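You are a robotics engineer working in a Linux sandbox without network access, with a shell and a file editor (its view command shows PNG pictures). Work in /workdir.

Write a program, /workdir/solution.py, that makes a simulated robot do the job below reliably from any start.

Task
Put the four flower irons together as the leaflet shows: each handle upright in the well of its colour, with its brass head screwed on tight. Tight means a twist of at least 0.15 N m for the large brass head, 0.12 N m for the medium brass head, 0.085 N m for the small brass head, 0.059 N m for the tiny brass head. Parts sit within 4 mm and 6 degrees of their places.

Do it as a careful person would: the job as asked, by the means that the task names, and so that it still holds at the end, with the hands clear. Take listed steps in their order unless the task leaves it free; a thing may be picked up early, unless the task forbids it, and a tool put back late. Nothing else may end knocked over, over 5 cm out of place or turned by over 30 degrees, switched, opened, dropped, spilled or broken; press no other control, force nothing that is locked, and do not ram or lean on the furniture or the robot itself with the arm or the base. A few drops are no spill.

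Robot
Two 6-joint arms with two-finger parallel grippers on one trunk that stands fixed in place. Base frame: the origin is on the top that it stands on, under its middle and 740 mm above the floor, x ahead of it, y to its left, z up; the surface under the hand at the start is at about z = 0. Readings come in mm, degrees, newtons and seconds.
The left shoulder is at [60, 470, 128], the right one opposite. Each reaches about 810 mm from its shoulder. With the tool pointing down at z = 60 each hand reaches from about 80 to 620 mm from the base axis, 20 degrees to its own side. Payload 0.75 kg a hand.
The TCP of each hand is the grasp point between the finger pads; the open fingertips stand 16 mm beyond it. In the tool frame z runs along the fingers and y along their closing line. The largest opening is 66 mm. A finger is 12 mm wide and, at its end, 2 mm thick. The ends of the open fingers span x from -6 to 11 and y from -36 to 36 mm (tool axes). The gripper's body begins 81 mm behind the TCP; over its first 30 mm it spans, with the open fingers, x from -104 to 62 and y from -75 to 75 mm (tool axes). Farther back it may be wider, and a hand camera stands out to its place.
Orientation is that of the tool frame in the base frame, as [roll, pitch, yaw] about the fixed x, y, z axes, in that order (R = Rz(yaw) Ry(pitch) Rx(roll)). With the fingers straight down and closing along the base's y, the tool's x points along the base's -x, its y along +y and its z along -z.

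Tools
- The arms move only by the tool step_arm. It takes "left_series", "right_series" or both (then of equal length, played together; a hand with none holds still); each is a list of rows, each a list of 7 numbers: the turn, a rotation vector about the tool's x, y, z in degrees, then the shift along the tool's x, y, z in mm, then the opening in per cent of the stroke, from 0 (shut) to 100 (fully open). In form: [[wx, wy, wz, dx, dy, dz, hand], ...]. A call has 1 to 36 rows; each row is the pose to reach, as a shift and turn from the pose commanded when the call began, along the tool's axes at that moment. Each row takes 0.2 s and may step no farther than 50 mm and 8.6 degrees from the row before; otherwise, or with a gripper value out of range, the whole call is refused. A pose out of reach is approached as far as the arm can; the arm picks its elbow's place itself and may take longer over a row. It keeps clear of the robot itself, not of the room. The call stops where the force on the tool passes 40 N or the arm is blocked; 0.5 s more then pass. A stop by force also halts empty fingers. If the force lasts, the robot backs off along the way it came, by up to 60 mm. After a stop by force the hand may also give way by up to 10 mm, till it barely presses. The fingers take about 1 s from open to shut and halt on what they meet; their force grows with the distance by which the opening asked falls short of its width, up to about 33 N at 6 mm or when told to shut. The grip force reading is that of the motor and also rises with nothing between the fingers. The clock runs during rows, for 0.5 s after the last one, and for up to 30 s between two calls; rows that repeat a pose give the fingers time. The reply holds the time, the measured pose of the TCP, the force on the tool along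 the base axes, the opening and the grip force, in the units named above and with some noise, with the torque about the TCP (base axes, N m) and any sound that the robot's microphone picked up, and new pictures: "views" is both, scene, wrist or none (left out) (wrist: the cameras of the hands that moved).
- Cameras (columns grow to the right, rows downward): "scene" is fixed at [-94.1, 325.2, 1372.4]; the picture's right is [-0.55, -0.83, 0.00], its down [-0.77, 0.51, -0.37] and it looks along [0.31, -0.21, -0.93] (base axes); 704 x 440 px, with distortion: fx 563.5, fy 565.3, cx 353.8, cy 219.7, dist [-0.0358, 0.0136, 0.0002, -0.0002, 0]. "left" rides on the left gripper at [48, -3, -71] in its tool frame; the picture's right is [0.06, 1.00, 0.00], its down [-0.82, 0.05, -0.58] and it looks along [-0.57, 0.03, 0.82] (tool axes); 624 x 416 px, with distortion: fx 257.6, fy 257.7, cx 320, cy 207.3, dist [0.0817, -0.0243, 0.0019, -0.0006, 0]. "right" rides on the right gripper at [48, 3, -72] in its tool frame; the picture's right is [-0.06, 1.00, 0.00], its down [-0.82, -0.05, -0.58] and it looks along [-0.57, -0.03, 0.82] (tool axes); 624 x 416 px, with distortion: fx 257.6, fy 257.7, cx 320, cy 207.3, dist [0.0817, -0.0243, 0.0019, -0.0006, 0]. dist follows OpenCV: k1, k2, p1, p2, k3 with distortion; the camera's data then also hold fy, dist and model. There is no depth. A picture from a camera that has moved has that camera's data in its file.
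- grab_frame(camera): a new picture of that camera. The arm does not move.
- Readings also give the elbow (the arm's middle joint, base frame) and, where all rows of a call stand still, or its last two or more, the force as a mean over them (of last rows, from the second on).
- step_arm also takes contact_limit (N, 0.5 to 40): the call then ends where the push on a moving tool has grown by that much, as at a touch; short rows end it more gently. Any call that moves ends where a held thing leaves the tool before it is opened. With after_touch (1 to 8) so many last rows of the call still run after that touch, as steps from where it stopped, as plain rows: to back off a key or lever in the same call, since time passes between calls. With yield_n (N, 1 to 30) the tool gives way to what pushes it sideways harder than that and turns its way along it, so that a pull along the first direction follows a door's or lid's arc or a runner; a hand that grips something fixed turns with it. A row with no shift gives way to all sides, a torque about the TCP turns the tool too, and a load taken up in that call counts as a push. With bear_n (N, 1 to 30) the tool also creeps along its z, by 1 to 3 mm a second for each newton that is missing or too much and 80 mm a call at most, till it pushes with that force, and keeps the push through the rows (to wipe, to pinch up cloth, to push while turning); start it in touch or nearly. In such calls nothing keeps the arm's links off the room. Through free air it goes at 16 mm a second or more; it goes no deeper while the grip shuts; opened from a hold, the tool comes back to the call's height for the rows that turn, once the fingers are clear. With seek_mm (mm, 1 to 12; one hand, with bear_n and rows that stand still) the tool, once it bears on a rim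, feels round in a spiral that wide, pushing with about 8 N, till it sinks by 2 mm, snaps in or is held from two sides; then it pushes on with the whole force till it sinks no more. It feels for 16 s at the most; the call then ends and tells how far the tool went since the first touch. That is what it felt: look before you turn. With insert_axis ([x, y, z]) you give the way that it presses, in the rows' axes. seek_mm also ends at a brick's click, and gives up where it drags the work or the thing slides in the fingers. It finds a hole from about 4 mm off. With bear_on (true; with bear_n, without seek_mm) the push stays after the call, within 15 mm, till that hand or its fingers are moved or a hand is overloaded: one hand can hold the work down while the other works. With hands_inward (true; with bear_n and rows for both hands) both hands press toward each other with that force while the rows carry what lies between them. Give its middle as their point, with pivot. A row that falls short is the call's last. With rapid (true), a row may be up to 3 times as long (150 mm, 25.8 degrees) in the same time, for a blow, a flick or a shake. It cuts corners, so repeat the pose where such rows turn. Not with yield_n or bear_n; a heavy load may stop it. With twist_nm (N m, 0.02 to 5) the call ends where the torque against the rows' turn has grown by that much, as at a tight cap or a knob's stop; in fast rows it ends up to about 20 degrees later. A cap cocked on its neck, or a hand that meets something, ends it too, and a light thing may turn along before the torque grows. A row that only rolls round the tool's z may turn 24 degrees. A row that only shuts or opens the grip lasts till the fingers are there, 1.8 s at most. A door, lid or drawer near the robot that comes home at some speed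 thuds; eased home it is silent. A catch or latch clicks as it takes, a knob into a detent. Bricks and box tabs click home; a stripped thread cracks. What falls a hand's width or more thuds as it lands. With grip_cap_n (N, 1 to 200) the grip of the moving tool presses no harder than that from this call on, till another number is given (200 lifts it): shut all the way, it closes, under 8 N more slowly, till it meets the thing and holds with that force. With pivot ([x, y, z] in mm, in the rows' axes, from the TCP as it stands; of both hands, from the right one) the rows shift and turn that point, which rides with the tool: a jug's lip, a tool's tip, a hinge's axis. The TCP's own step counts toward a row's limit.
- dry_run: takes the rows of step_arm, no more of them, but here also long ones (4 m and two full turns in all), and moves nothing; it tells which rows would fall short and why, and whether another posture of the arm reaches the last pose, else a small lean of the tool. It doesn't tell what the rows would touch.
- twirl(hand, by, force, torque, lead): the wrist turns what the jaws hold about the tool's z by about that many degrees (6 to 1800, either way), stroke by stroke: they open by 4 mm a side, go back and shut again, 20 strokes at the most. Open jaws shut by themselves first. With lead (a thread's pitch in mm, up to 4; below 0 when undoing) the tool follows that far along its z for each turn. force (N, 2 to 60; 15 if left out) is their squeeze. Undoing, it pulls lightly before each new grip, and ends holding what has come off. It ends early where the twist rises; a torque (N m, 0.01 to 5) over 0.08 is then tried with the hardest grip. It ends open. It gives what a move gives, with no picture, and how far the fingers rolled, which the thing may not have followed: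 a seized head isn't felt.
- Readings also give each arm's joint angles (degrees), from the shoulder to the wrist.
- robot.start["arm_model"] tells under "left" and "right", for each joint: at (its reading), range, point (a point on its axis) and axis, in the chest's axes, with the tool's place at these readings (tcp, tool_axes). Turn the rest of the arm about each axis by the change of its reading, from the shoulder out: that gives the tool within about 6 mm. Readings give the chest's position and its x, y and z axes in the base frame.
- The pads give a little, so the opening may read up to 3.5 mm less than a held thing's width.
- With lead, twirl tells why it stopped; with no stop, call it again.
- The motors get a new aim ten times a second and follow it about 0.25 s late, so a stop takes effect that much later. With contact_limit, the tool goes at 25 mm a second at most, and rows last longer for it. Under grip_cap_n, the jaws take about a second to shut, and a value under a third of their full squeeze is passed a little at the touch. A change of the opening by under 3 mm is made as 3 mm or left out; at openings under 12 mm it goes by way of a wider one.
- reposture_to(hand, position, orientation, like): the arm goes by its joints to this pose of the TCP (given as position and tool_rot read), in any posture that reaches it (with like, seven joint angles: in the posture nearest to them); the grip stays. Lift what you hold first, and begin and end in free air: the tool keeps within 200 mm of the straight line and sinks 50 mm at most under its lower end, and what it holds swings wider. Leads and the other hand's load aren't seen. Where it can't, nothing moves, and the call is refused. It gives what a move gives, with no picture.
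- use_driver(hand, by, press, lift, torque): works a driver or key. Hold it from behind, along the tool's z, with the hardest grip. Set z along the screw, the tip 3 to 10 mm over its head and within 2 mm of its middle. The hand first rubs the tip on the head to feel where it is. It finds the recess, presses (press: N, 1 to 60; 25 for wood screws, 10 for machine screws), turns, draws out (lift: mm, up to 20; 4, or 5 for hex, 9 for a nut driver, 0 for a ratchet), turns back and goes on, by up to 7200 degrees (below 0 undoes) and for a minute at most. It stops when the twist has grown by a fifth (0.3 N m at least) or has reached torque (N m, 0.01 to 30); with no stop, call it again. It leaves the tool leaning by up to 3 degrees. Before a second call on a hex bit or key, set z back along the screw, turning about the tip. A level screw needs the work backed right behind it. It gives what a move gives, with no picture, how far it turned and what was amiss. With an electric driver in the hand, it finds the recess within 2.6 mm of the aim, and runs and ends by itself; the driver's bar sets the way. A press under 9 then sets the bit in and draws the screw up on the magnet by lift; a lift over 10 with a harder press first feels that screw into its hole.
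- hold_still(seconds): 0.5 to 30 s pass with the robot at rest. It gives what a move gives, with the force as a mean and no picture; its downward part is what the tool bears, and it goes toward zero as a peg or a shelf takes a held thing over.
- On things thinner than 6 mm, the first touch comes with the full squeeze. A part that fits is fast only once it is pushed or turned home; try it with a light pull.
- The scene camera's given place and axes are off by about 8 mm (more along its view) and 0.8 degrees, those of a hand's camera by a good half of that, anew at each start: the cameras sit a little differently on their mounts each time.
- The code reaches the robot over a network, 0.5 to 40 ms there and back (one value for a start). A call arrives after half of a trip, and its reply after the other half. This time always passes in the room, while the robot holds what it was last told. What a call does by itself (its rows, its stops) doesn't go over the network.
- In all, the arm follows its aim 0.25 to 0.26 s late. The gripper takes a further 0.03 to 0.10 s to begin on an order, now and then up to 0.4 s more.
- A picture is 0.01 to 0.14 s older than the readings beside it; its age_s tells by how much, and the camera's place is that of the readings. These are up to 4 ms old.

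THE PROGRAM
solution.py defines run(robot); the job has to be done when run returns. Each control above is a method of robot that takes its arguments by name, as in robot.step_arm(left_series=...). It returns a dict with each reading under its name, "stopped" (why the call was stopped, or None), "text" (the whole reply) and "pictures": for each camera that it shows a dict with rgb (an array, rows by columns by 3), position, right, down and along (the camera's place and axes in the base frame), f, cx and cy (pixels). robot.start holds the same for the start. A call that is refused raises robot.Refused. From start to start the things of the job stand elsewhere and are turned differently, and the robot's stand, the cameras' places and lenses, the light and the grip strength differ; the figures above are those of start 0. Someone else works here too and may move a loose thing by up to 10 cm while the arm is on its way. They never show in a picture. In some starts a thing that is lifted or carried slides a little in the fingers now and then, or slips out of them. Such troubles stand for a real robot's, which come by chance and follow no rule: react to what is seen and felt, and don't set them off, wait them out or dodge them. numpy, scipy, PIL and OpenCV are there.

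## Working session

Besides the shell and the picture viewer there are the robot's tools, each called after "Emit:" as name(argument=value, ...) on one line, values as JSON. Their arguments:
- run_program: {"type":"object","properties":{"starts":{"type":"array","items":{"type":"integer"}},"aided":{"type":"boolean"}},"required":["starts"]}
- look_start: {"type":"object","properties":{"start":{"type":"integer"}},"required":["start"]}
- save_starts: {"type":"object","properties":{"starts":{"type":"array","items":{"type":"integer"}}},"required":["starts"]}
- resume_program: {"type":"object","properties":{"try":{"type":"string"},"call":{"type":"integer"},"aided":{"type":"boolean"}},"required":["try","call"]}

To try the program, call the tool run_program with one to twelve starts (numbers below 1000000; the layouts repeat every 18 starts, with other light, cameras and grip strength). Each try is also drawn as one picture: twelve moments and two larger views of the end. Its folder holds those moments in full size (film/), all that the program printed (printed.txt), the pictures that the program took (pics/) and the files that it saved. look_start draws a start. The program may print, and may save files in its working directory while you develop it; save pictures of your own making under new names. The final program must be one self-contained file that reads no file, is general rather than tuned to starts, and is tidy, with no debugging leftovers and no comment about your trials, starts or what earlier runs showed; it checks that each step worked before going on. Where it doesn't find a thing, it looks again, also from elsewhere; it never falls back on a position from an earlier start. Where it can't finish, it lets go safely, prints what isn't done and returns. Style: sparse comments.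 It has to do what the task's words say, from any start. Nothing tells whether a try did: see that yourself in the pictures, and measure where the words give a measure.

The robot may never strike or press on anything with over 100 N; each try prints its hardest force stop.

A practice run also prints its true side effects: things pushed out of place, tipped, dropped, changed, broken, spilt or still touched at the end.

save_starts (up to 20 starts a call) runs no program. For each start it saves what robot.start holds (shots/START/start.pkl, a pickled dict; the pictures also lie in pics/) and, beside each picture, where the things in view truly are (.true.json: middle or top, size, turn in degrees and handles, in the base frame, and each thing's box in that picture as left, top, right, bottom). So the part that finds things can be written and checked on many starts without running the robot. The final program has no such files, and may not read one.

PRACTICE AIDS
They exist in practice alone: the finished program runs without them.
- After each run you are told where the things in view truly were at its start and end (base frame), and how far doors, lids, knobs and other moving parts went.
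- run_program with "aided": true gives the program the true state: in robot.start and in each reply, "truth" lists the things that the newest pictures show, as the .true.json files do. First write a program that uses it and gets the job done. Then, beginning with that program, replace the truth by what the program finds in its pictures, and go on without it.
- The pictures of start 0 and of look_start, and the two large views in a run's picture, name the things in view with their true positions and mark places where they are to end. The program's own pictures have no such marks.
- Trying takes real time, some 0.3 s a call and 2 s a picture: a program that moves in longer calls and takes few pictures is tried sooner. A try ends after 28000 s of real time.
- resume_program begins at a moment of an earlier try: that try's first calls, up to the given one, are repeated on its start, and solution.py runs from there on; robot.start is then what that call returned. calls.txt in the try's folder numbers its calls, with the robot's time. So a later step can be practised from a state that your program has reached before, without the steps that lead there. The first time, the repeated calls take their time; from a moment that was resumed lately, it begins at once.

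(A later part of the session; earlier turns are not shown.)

```bash
cd /workdir; d=$(ls -d runs/* | tail -1); cat $d/printed.txt; ls $d $d/pics
```

```text
left go [300. 350. 200.] err [ 2.3 -1.4  0.5] [-0.   0.1  0.4] q [26.6, -16.2, 0.0, 112.4, 0.1, 84.0, 26.9] F [3.2, -2.6, 0.9] w 66.1 0.1 None t 2.0
right go [440. -30. 230.] err [ 0.8  1.5 -9.9] [-0.3  1.2 -0.1] q [56.6, 24.3, 0.0, 65.9, -25.6, 59.6, 43.8] F [4.6, 7.9, 1.1] w 66.1 0.1 None t 3.9
right go [470. -60. 200.] err [-1.4 -2.2  1.1] [-0.2  0.1  0.3] q [52.6, 26.7, 0.0, 64.1, -25.4, 64.4, 48.3] F [-4.6, -5.4, -1.9] w 66.1 0.0 None t 4.8
right go [480. -60. 150.] err [0.3 3.1 8.3] [0.5 0.1 0.2] q [51.8, 29.6, 0.0, 67.5, -26.3, 57.9, 50.9] F [0.9, 0.2, 1.9] w 66.1 0.1 None t 5.7
right go [300. -80. 160.] err [ 7.2 -0.6 -7.4] [-0.3 -0.1  0.3] q [57.7, 21.2, 0.0, 75.3, -0.2, 83.7, 57.4] F [3.1, 6.7, 0.0] w 66.1 0.0 None t 7.7
right go [200. -40.  90.] err [1.7 0.  5.8] [ 0.7 -0.5  0.3] q [76.1, 19.6, 0.0, 89.6, -10.7, 67.9, 79.6] F [1.4, 0.0, 1.8] w 66.1 0.1 None t 9.3
right go [ 230. -100.  200.] err [-2.6 -2.  -9.4] [-1.  -0.1 -0. ] q [65.8, 9.5, 0.0, 85.1, -0.5, 86.3, 65.7] F [-1.4, 1.6, -2.5] w 66.1 0.0 None t 10.8
right go [ 240. -300.  130.] err [-1.2  1.7 -2.5] [ 0.4 -0.3  0.1] q [43.7, -17.7, 0.0, 128.1, 0.1, 69.1, 43.5] F [2.3, 2.6, 1.4] w 66.1 0.2 None t 12.9
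right go [ 400. -367.   50.] err [-4.3  1.4 -1.3] [ 0.7  0.4 -0.1] q [16.8, 8.5, 0.0, 115.4, 0.9, 56.3, 16.4] F [-4.7, 0.0, 0.2] w 66.1 0.0 None t 14.8
left go [440. 130. 220.] err [-0.7  2.9 -2.3] [0.5 0.7 0.2] q [49.9, 11.5, 0.0, 83.7, -24.9, 60.0, 47.7] F [-3.8, 4.9, -1.4] w 66.1 0.0 None t 17.1
left go [480. 130. 150.] err [-1.  -4.6  4.6] [-0.1  0.1 -0.1] q [46.6, 19.3, 0.0, 84.8, -26.3, 49.8, 49.0] F [1.7, -0.6, 2.1] w 66.1 0.1 None t 18.3
left go [480.  40. 180.] err [-1.1 -0.1 -3.1] [-0.1  0.3  0.6] q [53.4, 28.9, 0.0, 67.0, -29.2, 54.9, 49.8] F [-3.7, 5.3, -1.6] w 66.1 0.0 None t 19.7
left go [380. 340. 160.] err [ 0.6 -5.  -1.8] [-0.1  0.3  0.1] q [22.7, -0.5, 0.0, 104.1, 0.3, 76.6, 48.6] F [3.8, -2.4, 0.3] w 66.1 0.2 None t 22.4
left go [380. 340.  80.] err [ 0.8 -1.6  4.8] [-0.4 -0.2 -0. ] q [22.1, 3.8, 0.0, 113.7, 0.5, 62.1, 47.9] F [0.2, 0.1, 2.3] w 66.1 0.1 None t 23.5
runs/003_start0:
calls.txt
film
film.png
log.pkl
pics
printed.txt
solution.py

runs/003_start0/pics:
000_left.json
000_left.png
000_right.json
000_right.png
000_scene.json
000_scene.png
001_left.json
001_left.png
002_right.json
002_right.png
003_right.json
003_right.png
004_right.json
004_right.png
006_right.json
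006_right.png
007_right.json
007_right.png
008_right.json
008_right.png
010_right.json
010_right.png
011_right.json
011_right.png
012_left.json
012_left.png
014_left.json
014_left.png
015_left.json
015_left.png
016_left.json
016_left.png
018_left.json
018_left.png
```

```bash
cd /workdir; cat > dev/mont.py <<'EOF'
import sys,cv2,numpy as np
# usage: mont.py out cols scale rot files...
out,cols,sc,rot=sys.argv[1],int(sys.argv[2]),float(sys.argv[3]),int(sys.argv[4])
ims=[]
for f in sys.argv[5:]:
    crop=None
    if '@' in f: f,c=f.split('@'); crop=[int(x) for x in c.split(',')]
    im=cv2.imread(f)
    if crop: im=im[crop[1]:crop[3],crop[0]:crop[2]]
    if rot: im=im[::-1,::-1]
    im=cv2.resize(im,None,fx=sc,fy=sc,interpolation=cv2.INTER_CUBIC if sc>1 else cv2.INTER_AREA)
    cv2.putText(im,f.split('/')[-1][:-4],(3,12),0,0.45,(0,255,255),1)
    ims.append(im)
h=max(i.shape[0] for i in ims); w=max(i.shape[1] for i in ims)
W=np.zeros((h*((len(ims)+cols-1)//cols),w*cols,3),np.uint8)
for k,i in enumerate(ims): W[h*(k//cols):h*(k//cols)+i.shape[0],w*(k%cols):w*(k%cols)+i.shape[1]]=i
cv2.imwrite(out,W)
EOF
P=runs/003_start0/pics; python3 dev/mont.py /tmp/a.png 2 1.4 1 $P/012_left.png $P/002_right.png $P/014_left.png $P/004_right.png
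```

```text
(no output)
```

View /tmp/a.png

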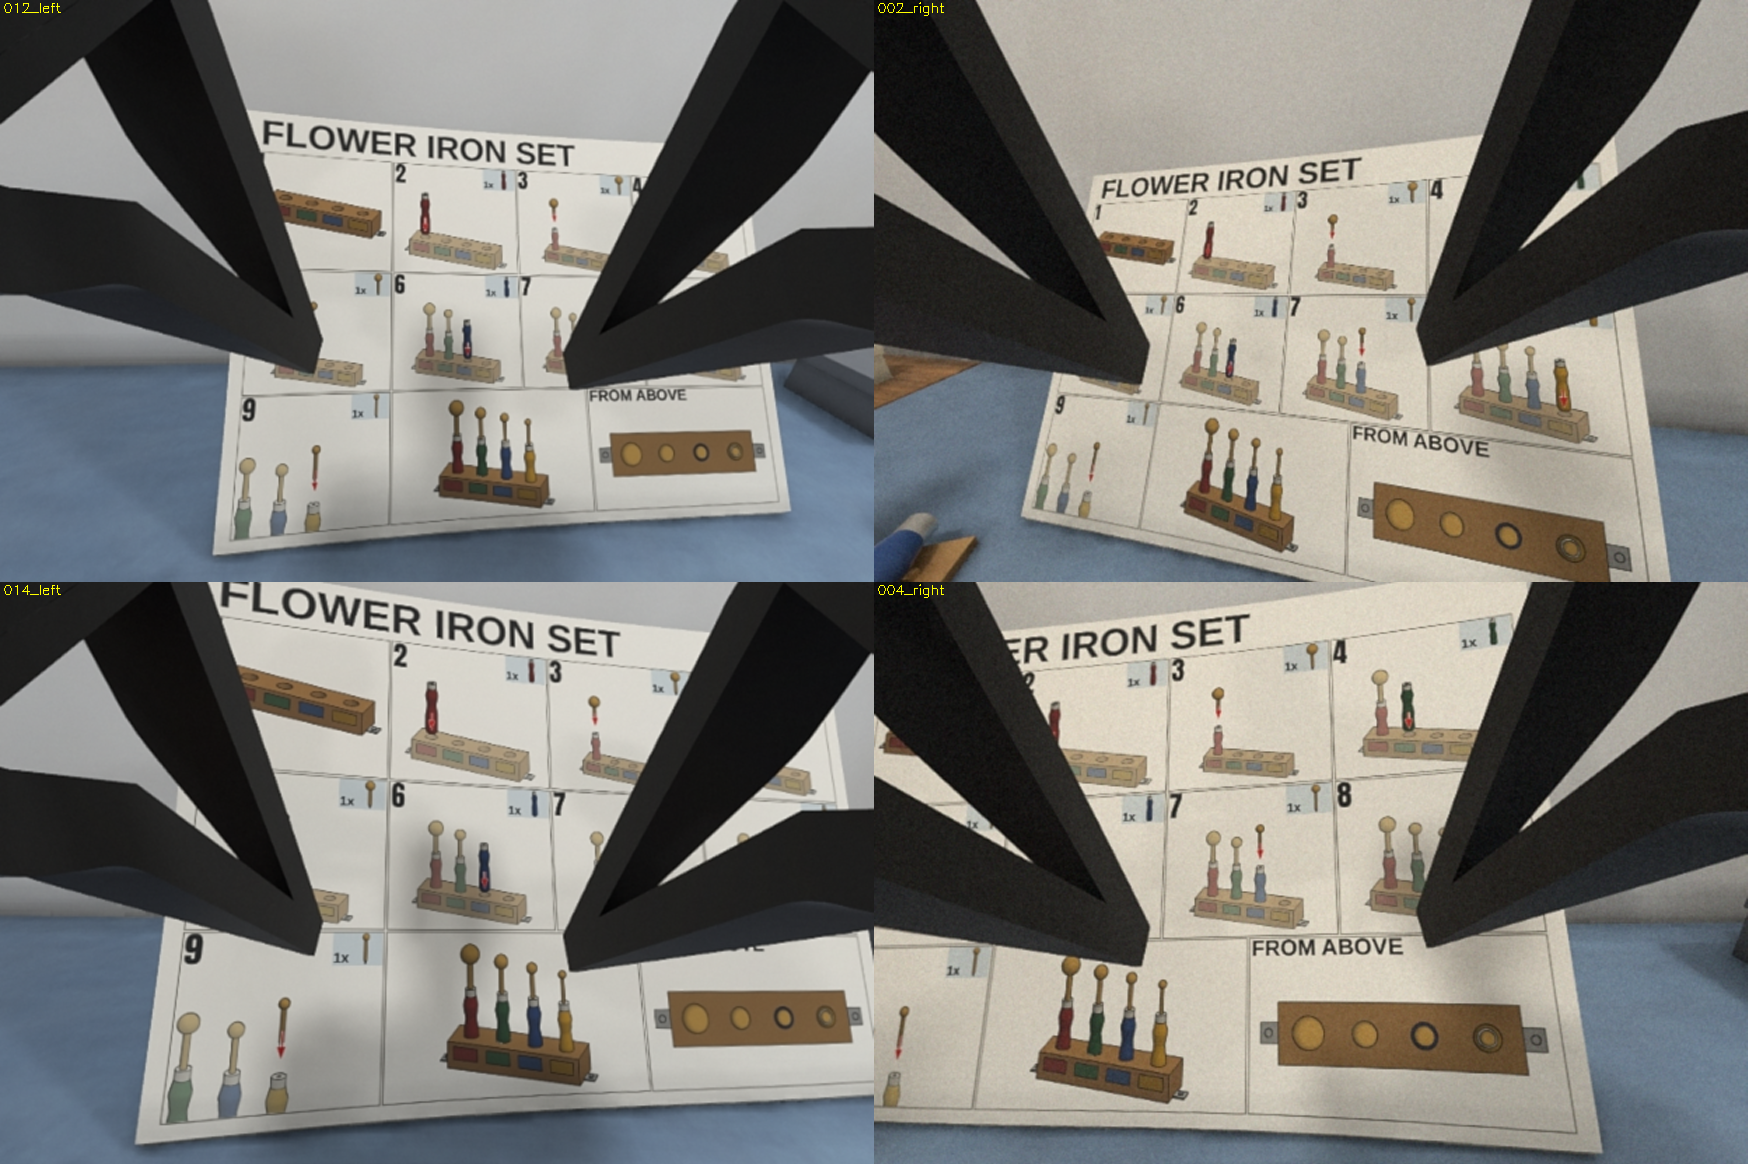

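```bash
cd /workdir; P=runs/003_start0/pics; python3 dev/mont.py /tmp/a.png 2 1.3 1 $P/006_right.png $P/007_right.png $P/010_right.png $P/011_right.png $P/016_left.png $P/018_left.png
```

```text
(no output)
```

View /tmp/a.png

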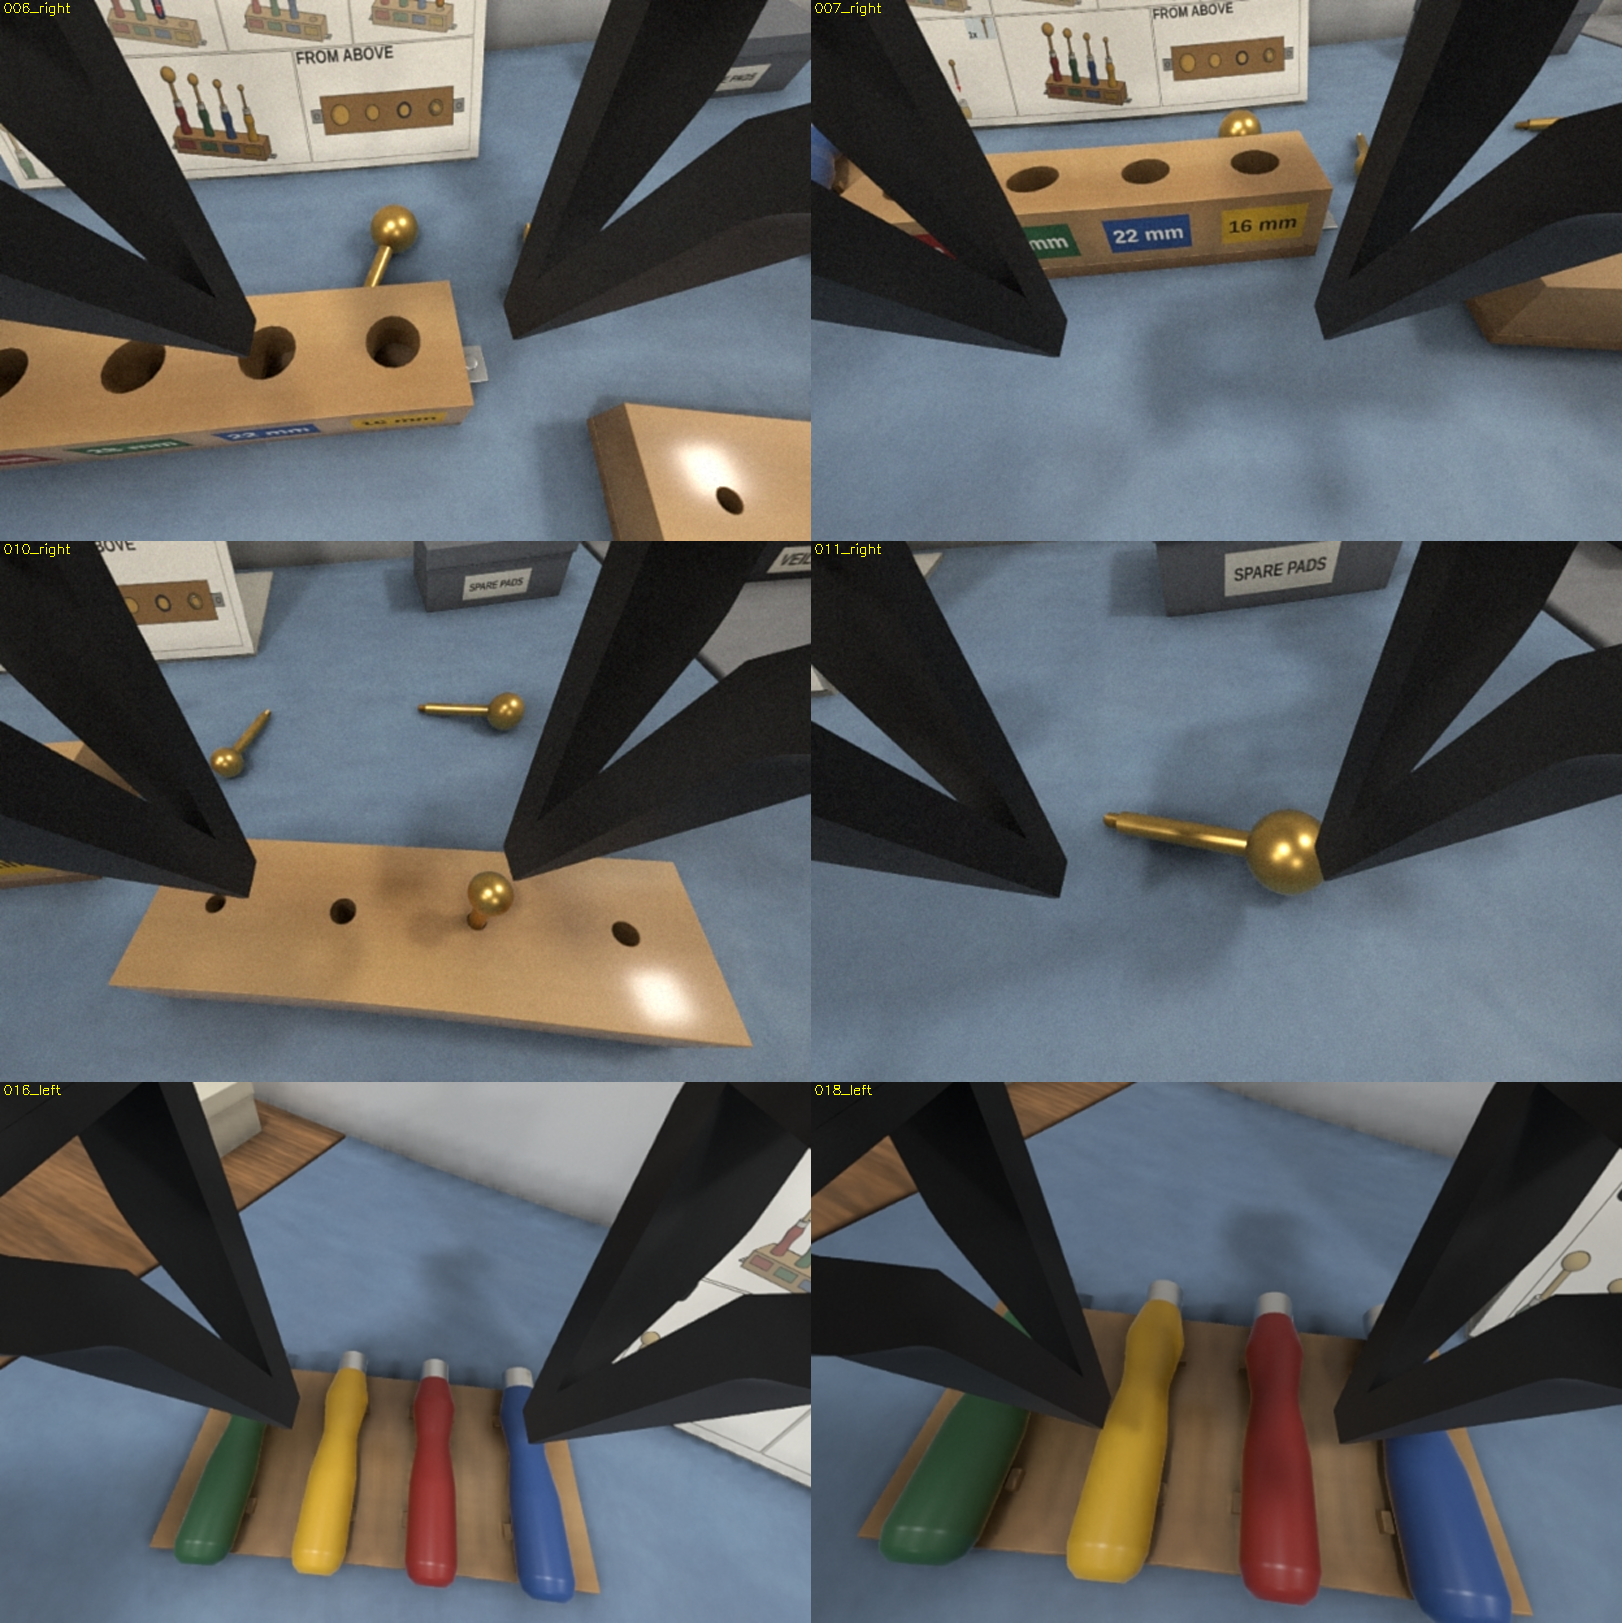

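```bash
cd /workdir; cat > dev/cam.py <<'EOF'
import numpy as np, cv2, json, pickle
from scipy.spatial.transform import Rotation as Rot
def rv(v): return Rot.from_rotvec(np.asarray(v,float), degrees=True).as_matrix()
def tovec(R): return Rot.from_matrix(R).as_rotvec(degrees=True)
def rpy(a): return Rot.from_euler('xyz', a, degrees=True).as_matrix()
class Cam:
    def __init__(s,d):
        s.rgb=d.get('rgb'); s.p=np.array(d['position'],float)
        M=np.array([d['right'],d['down'],d['along']],float).T
        u,_,vt=np.linalg.svd(M); s.R=u@vt
        s.K=np.array([[d['f'],0,d['cx']],[0,d.get('fy',d['f']),d['cy']],[0,0,1.]]); s.dist=np.array(d.get('dist',np.zeros(5)),float)
    def proj(s,P,R=None,p=None):
        R=s.R if R is None else R; p=s.p if p is None else p
        c=(np.asarray(P,float)-p)@R
        x=c[...,0]/c[...,2]; y=c[...,1]/c[...,2]; r2=x*x+y*y
        k1,k2,p1,p2,k3=s.dist; g=1+r2*(k1+r2*(k2+r2*k3))
        return np.stack([s.K[0,0]*(x*g+2*p1*x*y+p2*(r2+2*x*x))+s.K[0,2], s.K[1,1]*(y*g+p1*(r2+2*y*y)+2*p2*x*y)+s.K[1,2]],-1)
    def ray(s,uv):
        uv=np.asarray(uv,float); n=cv2.undistortPointsIter(uv.reshape(-1,1,2),s.K,s.dist,None,None,(3,30,1e-8)).reshape(uv.shape)
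        d=np.concatenate([n,np.ones(n.shape[:-1]+(1,))],-1)@s.R.T
        return d/np.linalg.norm(d,axis=-1,keepdims=True)
    def hit(s,uv,z):
        d=s.ray(uv); return s.p+d*((z-s.p[2])/d[...,2])[...,None]
def load(path):
    d=json.load(open(path+'.json')); d['rgb']=cv2.imread(path+'.png')[...,::-1].copy(); return Cam(d)
def ortho(c,z,x0,x1,y0,y1,res):
    X,Y=np.meshgrid(np.arange(x1,x0,-res),np.arange(y1,y0,-res),indexing='ij')
    uv=c.proj(np.stack([X,Y,np.full(X.shape,z)],-1)).astype(np.float32)
    return cv2.remap(c.rgb,uv[...,0],uv[...,1],cv2.INTER_CUBIC)
EOF
cat > /tmp/t.py <<'EOF'
import sys; sys.path.insert(0,'dev')
from cam import *
ims=[]
for s in range(18):
    c=load(f'shots/{s}/pics/000_scene')
    im=ortho(c,56,180,440,-240,240,1.0).copy()
    for x in (200,250,300,350,400): cv2.line(im,(0,440-x),(480,440-x),(255,255,255) if x!=300 else (255,0,0),1)
    for y in (-200,-100,0,100,200): cv2.line(im,(240-y,0),(240-y,260),(255,255,255) if y else (255,0,0),1)
    cv2.putText(im,str(s),(3,15),0,0.6,(255,255,0),2)
    ims.append(im)
W=np.vstack([np.hstack(ims[i*3:i*3+3]) for i in range(6)])
cv2.imwrite('/tmp/a.png',W[...,::-1])
EOF
python3 /tmp/t.py
```

```text
(no output)
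```

View /tmp/a.png

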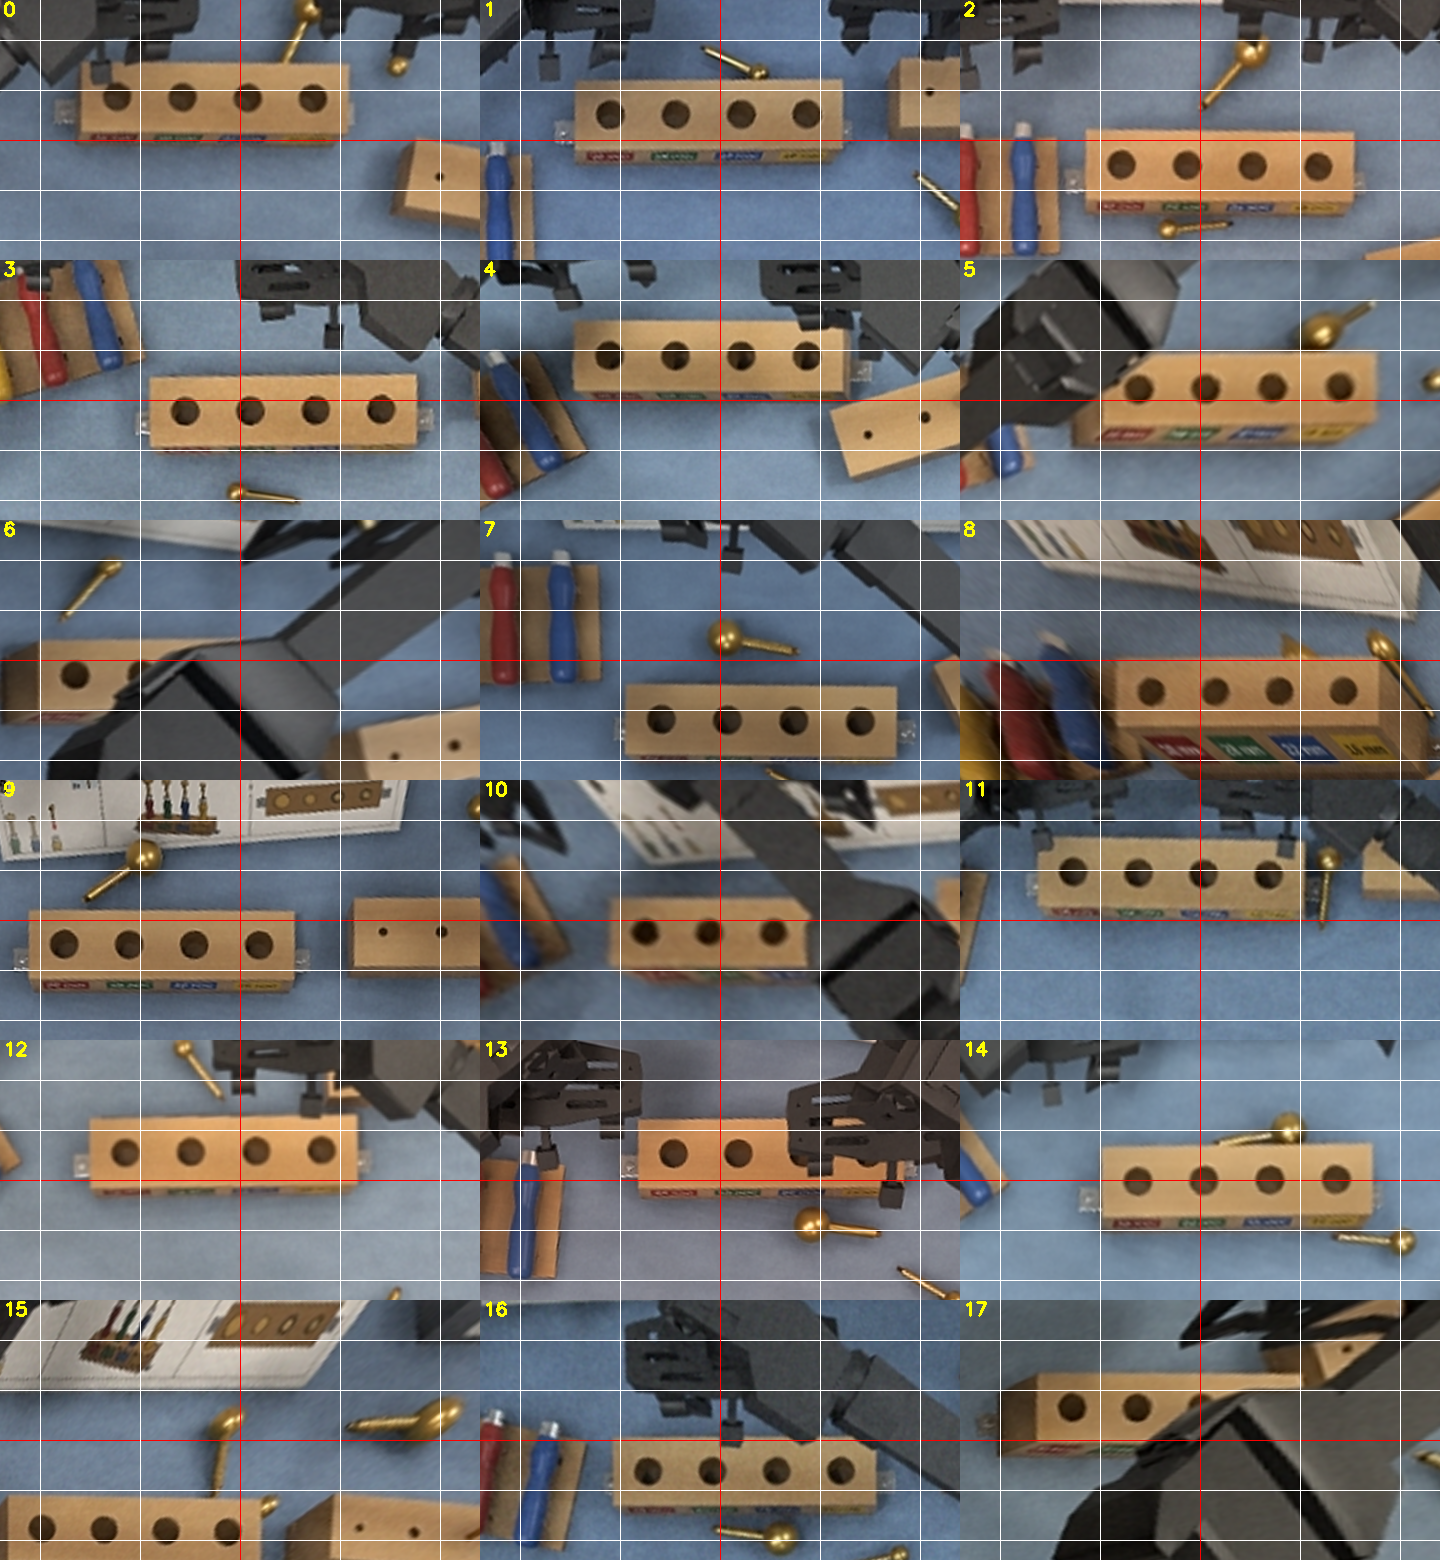

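```bash
cd /workdir; cat > dev/base2.py <<'EOF'
import numpy as np, cv2, pickle, time
from scipy.spatial.transform import Rotation as Rot
np.set_printoptions(precision=1, suppress=True, linewidth=160)
def rpy(a): return Rot.from_euler('xyz', a, degrees=True).as_matrix()
def rv(v): return Rot.from_rotvec(np.asarray(v,float), degrees=True).as_matrix()
def tovec(R): return Rot.from_matrix(R).as_rotvec(degrees=True)
def toolR(az, pitch, spin=0):
    return rv([0,0,az]) @ rv([0,-pitch,0]) @ np.diag([-1.,1,-1]) @ rv([0,0,spin])
L1,L2,L3,OFF=305.94,300.0,200.0,11.31
def fk(side,q):
    s=1 if side=='right' else -1
    R=rv([0,0,s*q[0]])
    e=np.array([60,-470.*s,128])+R@rv([0,q[1]+OFF,0])@[0,0,L1]
    R=R@rv([0,q[1]+q[2],0])
    w=e+R@[0,0,L2]
    R=R@rv([0,0,s*q[3]])@rv([0,q[4],0])@rv([0,0,s*q[5]])
    return w+R@[0,0,L3],R
def ik(side,p,R):
    s=1 if side=='right' else -1
    d=np.asarray(p,float)-L3*R[:,2]-[60,-470.*s,128]
    az=np.degrees(np.arctan2(d[1],d[0])); r=np.hypot(d[0],d[1]); D=np.linalg.norm(d)
    if D>L1+L2-2: return None
    bend=np.degrees(np.arccos((D*D-L1*L1-L2*L2)/(2*L1*L2)))
    up=np.degrees(np.arctan2(r,d[2])-np.arccos((L1*L1+D*D-L2*L2)/(2*L1*D)))
    a,b,c=Rot.from_matrix((rv([0,0,az])@rv([0,up+bend,0])).T@R).as_euler('ZYZ',degrees=True)
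    return np.array([s*az,up-OFF,bend+OFF,s*a,b,s*c])
LOG=[]
class Arm:
    def __init__(s, robot, side):
        s.r, s.side = robot, side
        s.last = robot.start
        s.p, s.R = s.meas(); s.open = 100
    def meas(s):
        return np.array(s.last[s.side+'_position'],float), rpy(s.last[s.side+'_tool_rot'])
    def show(s,tag):
        mp,mR = s.meas()
        q=ik(s.side,s.p,s.R); qm=ik(s.side,mp,mR)
        print(s.side,tag,s.p,'err',mp-s.p,'dq',np.array2string(qm-q,precision=2),'F',s.last[s.side+'_wrist_force'],'w',s.last[s.side+'_width'],s.last[s.side+'_grasp_force'],s.last['stopped'],'t',s.last['t'])
        LOG.append((tag,s.side,s.p,s.R,s.last))
    def play(s,poses,op=None,hold=0,tag='go',**kw):
        if op is not None: s.open=op
        poses=poses+[poses[-1]]*hold
        while poses:
            part,poses=poses[:36],poses[36:]
            rows=[[float(x) for x in [*tovec(s.R.T@R),*(s.R.T@(p-s.p)),s.open]] for p,R in part]
            s.last=s.r.step_arm(**{s.side+'_series':rows},**({} if poses else kw))
            s.p,s.R=part[-1]
        s.show(tag); return s.last
    def go(s,p,R=None,n=None,**kw):
        R=s.R if R is None else R; p=np.asarray(p,float)
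        w=tovec(s.R.T@R); n=n or max(1,int(np.ceil(max(np.linalg.norm(p-s.p)/30,np.linalg.norm(w)/7))))
        return s.play([(s.p+(p-s.p)*k/n,s.R@rv(w*k/n)) for k in range(1,n+1)],**kw)
    def jgo(s,q,n=None,**kw):
        q0=ik(s.side,s.p,s.R)
        if n is None:
            P=[fk(s.side,q0+(q-q0)*k/20) for k in range(21)]
            n=max(1,int(np.ceil(20*max(max(np.linalg.norm(a[0]-b[0])/35,np.linalg.norm(tovec(a[1].T@b[1]))/7.5) for a,b in zip(P,P[1:])))))
        return s.play([fk(s.side,q0+(q-q0)*k/n) for k in range(1,n+1)],**kw)
def dump(): pickle.dump(LOG,open('log.pkl','wb'))
EOF
cat dev/base2.py > solution.py; cat >> solution.py <<'EOF'
def run(robot):
    A={s:Arm(robot,s) for s in ('left','right')}
    rng=np.random.default_rng(1)
    S=np.array([342,25,50.]) if abs(robot.start['left_position'][0]-302.3)<1 else np.array([275,20,50.])
    park={'left':([300,430,250],toolR(0,0)),'right':([300,-430,250],toolR(0,0))}
    for s in A: A[s].go(*park[s])
    for s in A:
        a=A[s]; sg=1 if s=='right' else -1; k=0
        while k<26:
            pitch=rng.uniform(-25,45); az=sg*rng.uniform(-30,110); spin=rng.uniform(-30,30)
            R=toolR(az,pitch,spin)
            look=R@rv([0,rng.uniform(0,18),0])@np.array([-.57,0,.82])
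            c=S+[0,rng.uniform(-40,40),0]-look*rng.uniform(190,290)
            p=c-R@[48,0,-71]
            q=ik(s,p,R)
            if q is None or not 25<q[4]<120 or abs(q[3])>120 or abs(q[5])>160 or q[2]<30 or p[2]<130 or c[2]<130 or p[0]>380: continue
            w=p-200*R[:,2]
            if w[0]<120 and abs(w[1])<200: continue
            if (p-150*R[:,2]-120*R[:,0])[0]>470: continue
            k+=1
            a.jgo(q,hold=3,views='wrist',tag='cal')
        a.go(*park[s])
    dump()
EOF
```

```text
(no output)
```

Emit:
run_program(starts=[0,2], aided=true)

```text
start 0: the program ran to its end; ended at 158 s after 56 calls; force stops 0; side effects: none; picture: runs/004_start0/film.png
truly, at the start (base frame, mm): red iron handle middle [411.0, 320.0, 22.0], turned -64.0 degrees; green iron handle middle [359.0, 428.0, 22.0], turned -64.0 degrees; blue iron handle middle [437.0, 266.0, 22.0], turned -64.0 degrees; yellow iron handle middle [385.0, 374.0, 22.0], turned -64.0 degrees; large brass head middle [412.0, -74.0, 13.0], turned 155.0 degrees; medium brass head middle [416.0, -367.0, 10.0], turned 67.0 degrees; small brass head middle [407.0, -187.0, 8.0], turned -17.0 degrees; tiny brass head middle [237.0, -330.0, 45.0], turned -100.0 degrees; drilled block middle [242.0, -300.0, 21.0], turned -100.0 degrees; leaflet middle [627.0, 37.0, 133.0], turned -89.0 degrees; handle rest middle [398.0, 347.0, 7.0], turned -64.0 degrees
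truly, at the end (base frame, mm): red iron handle middle [411.0, 320.0, 22.0], turned -64.0 degrees; green iron handle middle [359.0, 428.0, 22.0], turned -64.0 degrees; blue iron handle middle [437.0, 266.0, 22.0], turned -64.0 degrees; yellow iron handle middle [385.0, 374.0, 22.0], turned -64.0 degrees; large brass head middle [412.0, -74.0, 13.0], turned 155.0 degrees; medium brass head middle [416.0, -367.0, 10.0], turned 67.0 degrees; small brass head middle [407.0, -187.0, 8.0], turned -17.0 degrees; tiny brass head middle [237.0, -330.0, 45.0], turned -100.0 degrees; drilled block middle [242.0, -300.0, 21.0], turned -100.0 degrees; handle rest middle [398.0, 347.0, 7.0], turned -64.0 degrees; grey stock box middle [648.0, -430.0, 29.0], turned -88.0 degrees
-0.18 -0.09] F [-4.0, -9.0, -3.1] w 66.1 0.0 None t 106.8
right cal [328.5   0.5 162.6] err [-1.1  2.3 -9. ] dq [ 0.25  1.17 -0.38 -0.07  0.11  0.26] F [4.0, 7.3, 0.4] w 66.1 0.0 None t 109.5
right cal [294.9  -0.9 160. ] err [ 2.6  0.4 -6.5] dq [-0.34  1.03 -0.55  0.34  0.38 -0.83] F [3.8, 6.2, 1.1] w 66.1 0.1 None t 111.7
right cal [270.3 -91.3 163.8] err [-1.1  3.4 -4.1] dq [ 0.58  0.8  -0.29 -0.6  -0.22  0.86] F [2.5, 5.4, 0.0] w 66.1 0.0 None t 113.4
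right cal [ 299.4 -137.6  147.3] err [-0.2  0.7 -1.1] dq [-0.11  0.29 -0.12  0.61  0.25 -0.57] F [3.3, 3.1, 0.6] w 66.1 0.0 None t 115.5
right cal [330.8   3.  161.8] err [ 2.  -1.7  1. ] dq [-0.2  -0.08 -0.05 -0.19  0.16 -0.39] F [-5.4, -8.6, -2.8] w 66.1 0.0 None t 118.3
right cal [346.5 -94.7 139.7] err [-1.1 -0.4 -3.7] dq [ 0.03  0.23  0.38  0.21 -0.18 -0.15] F [4.1, 4.1, -0.2] w 66.1 0.1 None t 121.0
right cal [240.5 -64.2 133.9] err [ 3.6 -1.3 -3.7] dq [-0.4   0.46  0.12 -0.44 -0.21 -0.24] F [1.5, 4.3, 0.7] w 66.1 0.1 None t 123.7
right cal [274.  -30.2 223.1] err [-2.9 -1.8  1.6] dq [ 0.43 -0.93  1.15 -0.65 -0.43 -0.4 ] F [-3.2, -7.2, -2.6] w 66.1 0.1 None t 127.0
right cal [280.1  39.  159.3] err [-1.5  0.6  1.6] dq [ 0.18  0.01 -0.31 -0.06  0.23 -0.41] F [-3.6, -9.9, -3.2] w 66.1 0.0 None t 129.2
right cal [349.3   4.3 166.2] err [ -1.4   3.6 -11.2] dq [ 0.36  1.55 -0.73 -0.11  0.11  0.32] F [5.8, 10.4, 2.2] w 66.1 0.0 None t 133.5
right cal [246.6 -23.2 140.9] err [ 2.7 -0.7 -5.9] dq [-0.17  0.75  0.01 -0.52  0.    0.11] F [2.4, 6.1, -0.3] w 66.1 0.0 None t 137.2
right cal [356.8 -92.2 185.4] err [-1.9 -0.3 -9.6] dq [ 0.12  0.58  0.87  0.17 -0.45 -0.01] F [1.3, 1.2, -1.9] w 66.1 0.1 None t 140.8
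right cal [256.9 -17.4 181.6] err [ 0.4 -2.   1.2] dq [-0.11 -0.36  0.34 -0.05  0.05 -0.3 ] F [-1.9, -6.5, -3.1] w 66.1 0.1 None t 144.7
right cal [343.9   8.1 174.1] err [-0.4  1.4  1.5] dq [ 0.17  0.87 -1.91 -0.15  1.21  0.36] F [-5.2, -7.7, -3.5] w 66.1 0.1 None t 148.4
right cal [289.5 -75.4 169.6] err [-0.2  2.5 -3.7] dq [ 0.31  0.85 -0.56 -0.34  0.26 -0.21] F [2.4, 6.1, 1.5] w 66.1 0.0 None t 150.9
right cal [334.1 -27.5 225.2] err [ 1.5 -2.6  3.1] dq [-0.39 -0.46  0.21  0.25  0.06  0.11] F [-5.4, -7.9, -5.0] w 66.1 0.1 None t 152.9
right cal [ 360.8 -109.7  212.4] err [ 0.5  1.7 -6.8] dq [-0.    0.68  0.24  0.2  -0.39  0.  ] F [5.6, 7.1, 2.3] w 66.1 0.0 None t 154.8
right go [ 300. -430.  250.] err [ 0.4 -0.7 -2.2] dq [-0.98 -0.14  0.54  0.98 -0.64 -1.52] F [3.3, 0.7, 0.5] w 66.1 0.0 None t 158.3

start 2: the program ran to its end; ended at 156 s after 56 calls; force stops 0; side effects: none; picture: runs/004_start2/film.png
truly, at the start (base frame, mm): red iron handle middle [263.0, 228.0, 22.0], turned -88.0 degrees; green iron handle middle [259.0, 348.0, 22.0], turned -88.0 degrees; blue iron handle middle [265.0, 168.0, 22.0], turned -88.0 degrees; yellow iron handle middle [261.0, 288.0, 22.0], turned -88.0 degrees; large brass head middle [392.0, -46.0, 13.0], turned 137.0 degrees; medium brass head middle [357.0, -310.0, 10.0], turned 113.0 degrees; small brass head middle [234.0, -10.0, 8.0], turned -81.0 degrees; tiny brass head middle [198.0, -333.0, 45.0], turned -77.0 degrees; leaflet middle [564.0, -44.0, 133.0], turned -89.0 degrees; handle rest middle [262.0, 258.0, 7.0], turned -88.0 degrees; drilled block middle [191.0, -303.0, 21.0], turned -77.0 degrees
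truly, at the end (base frame, mm): red iron handle middle [263.0, 228.0, 22.0], turned -88.0 degrees; green iron handle middle [259.0, 348.0, 22.0], turned -88.0 degrees; blue iron handle middle [265.0, 168.0, 22.0], turned -88.0 degrees; yellow iron handle middle [261.0, 288.0, 22.0], turned -88.0 degrees; large brass head middle [392.0, -46.0, 13.0], turned 137.0 degrees; medium brass head middle [357.0, -310.0, 10.0], turned 113.0 degrees; small brass head middle [234.0, -10.0, 8.0], turned -81.0 degrees; tiny brass head middle [198.0, -333.0, 45.0], turned -77.0 degrees; drilled block middle [191.0, -303.0, 21.0], turned -77.0 degrees; handle rest middle [262.0, 258.0, 7.0], turned -88.0 degrees; grey stock box middle [598.0, -480.0, 29.0], turned -88.0 degrees; cream rose middle [162.0, 805.0, 71.0], turned 180.0 degrees
9  0.21  0.45] F [2.0, 7.6, 2.0] w 66.1 0.0 None t 100.9
right cal [227.9  -5.9 160. ] err [ 2.6  0.3 -5.2] dq [-0.25  0.69 -0.08 -0.12 -0.12 -0.51] F [1.5, 6.4, 1.1] w 66.1 0.0 None t 103.0
right cal [326.1 -45.9 155. ] err [-2.4 -0.7  1.1] dq [ 0.31 -0.41  0.38 -0.36  0.01  0.31] F [-3.2, -3.1, -1.2] w 66.1 0.1 None t 106.3
right cal [203.3 -96.3 163.8] err [ 2.9  0.1 -2.4] dq [-0.34  0.46 -0.11 -0.09 -0.1  -0.57] F [2.6, 3.3, 0.3] w 66.1 0.1 None t 109.7
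right cal [202.6  31.5 190.8] err [ 2.6 -0.8  0.1] dq [-0.11  0.18 -0.34 -0.48  0.33 -0.07] F [-1.7, -10.7, -3.9] w 66.1 0.1 None t 112.4
right cal [ 232.4 -142.6  147.3] err [-2.   0.8 -0.2] dq [ 0.22  0.02  0.    0.34  0.13 -0.37] F [2.1, 5.1, -0.2] w 66.1 0.1 None t 116.3
right cal [263.8  -2.  161.8] err [ 1.7 -2.8  0.9] dq [-0.26 -0.31  0.34 -0.1   0.14 -0.44] F [-2.2, -7.5, -1.8] w 66.1 0.0 None t 118.8
right cal [265.  -39.8 240.4] err [-2.2  2.3 -9.7] dq [ 0.35  0.91  0.42  0.01 -0.12 -0.15] F [0.3, -0.4, -2.6] w 66.1 0.3 None t 120.6
right cal [279.5 -99.7 139.7] err [-2.3  1.6 -2.6] dq [ 0.28  0.36  0.12  0.5  -0.06 -0.44] F [3.5, 3.6, -0.2] w 66.1 0.1 None t 123.7
right cal [207.  -35.2 223.1] err [ 1.1 -2.6  0.9] dq [-0.08 -0.39  0.36 -0.43  0.09 -0.13] F [-3.4, -6.8, -3.2] w 66.1 0.1 None t 127.8
right cal [213.1  34.  159.3] err [ 1.3 -1.5  0.4] dq [-0.05 -0.24  0.39 -0.36 -0.06 -0.07] F [-1.1, -6.3, -0.9] w 66.1 0.0 None t 130.0
right cal [282.3  -0.7 166.2] err [-0.9  2.5 -7.5] dq [ 0.34  1.08 -0.44 -0.35  0.06  0.45] F [3.8, 8.4, 1.3] w 66.1 0.0 None t 134.3
right cal [289.8 -97.2 185.4] err [-0.5  0.6 -2.9] dq [ 0.15  0.35  0.02 -0.14 -0.05  0.05] F [3.5, 3.6, 0.2] w 66.1 0.0 None t 136.4
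right cal [280.8  -0.1 175.9] err [ 2.5 -2.5  0.3] dq [-0.25 -0.41  0.62 -0.34 -0.28 -0.28] F [-4.5, -8.4, -2.5] w 66.1 0.2 None t 141.8
right cal [189.9 -22.4 181.6] err [ 2.5  0.7 -6.2] dq [-0.12  0.84 -0.09 -0.39 -0.06  0.62] F [1.3, 7.2, 1.1] w 66.1 0.1 None t 144.5
right cal [276.9   3.1 174.1] err [-3.6 -0.8  1.3] dq [ 0.5  -0.47  0.52 -0.45  0.05  0.48] F [-1.6, -3.9, -1.1] w 66.1 0.1 None t 148.2
right cal [222.5 -80.4 169.6] err [-1.1  1.1 -3.1] dq [ 0.4   0.36  0.09 -0.48 -0.25 -0.2 ] F [2.2, 5.3, 1.2] w 66.1 0.0 None t 150.6
right cal [267.1 -32.5 225.2] err [-2.9 -0.5  1. ] dq [ 0.3  -0.27  0.22 -0.06  0.18  0.26] F [-3.5, -6.4, -3.4] w 66.1 0.1 None t 152.5
right go [ 300. -430.  250.] err [ 0.8  0.7 -1. ] dq [-0.82 -0.1   0.28  1.16 -0.56 -0.74] F [2.8, 1.2, 2.3] w 66.1 0.1 None t 155.8
```

```bash
cd /workdir; python3 dev/mont.py /tmp/a.png 6 0.45 1 $(for s in 0 1 2 3 4 5 6 7 8 9 10 11 12 13 14 15 16 17; do echo shots/$s/pics/000_left.png shots/$s/pics/000_right.png; done)
```

```text
(no output)
```

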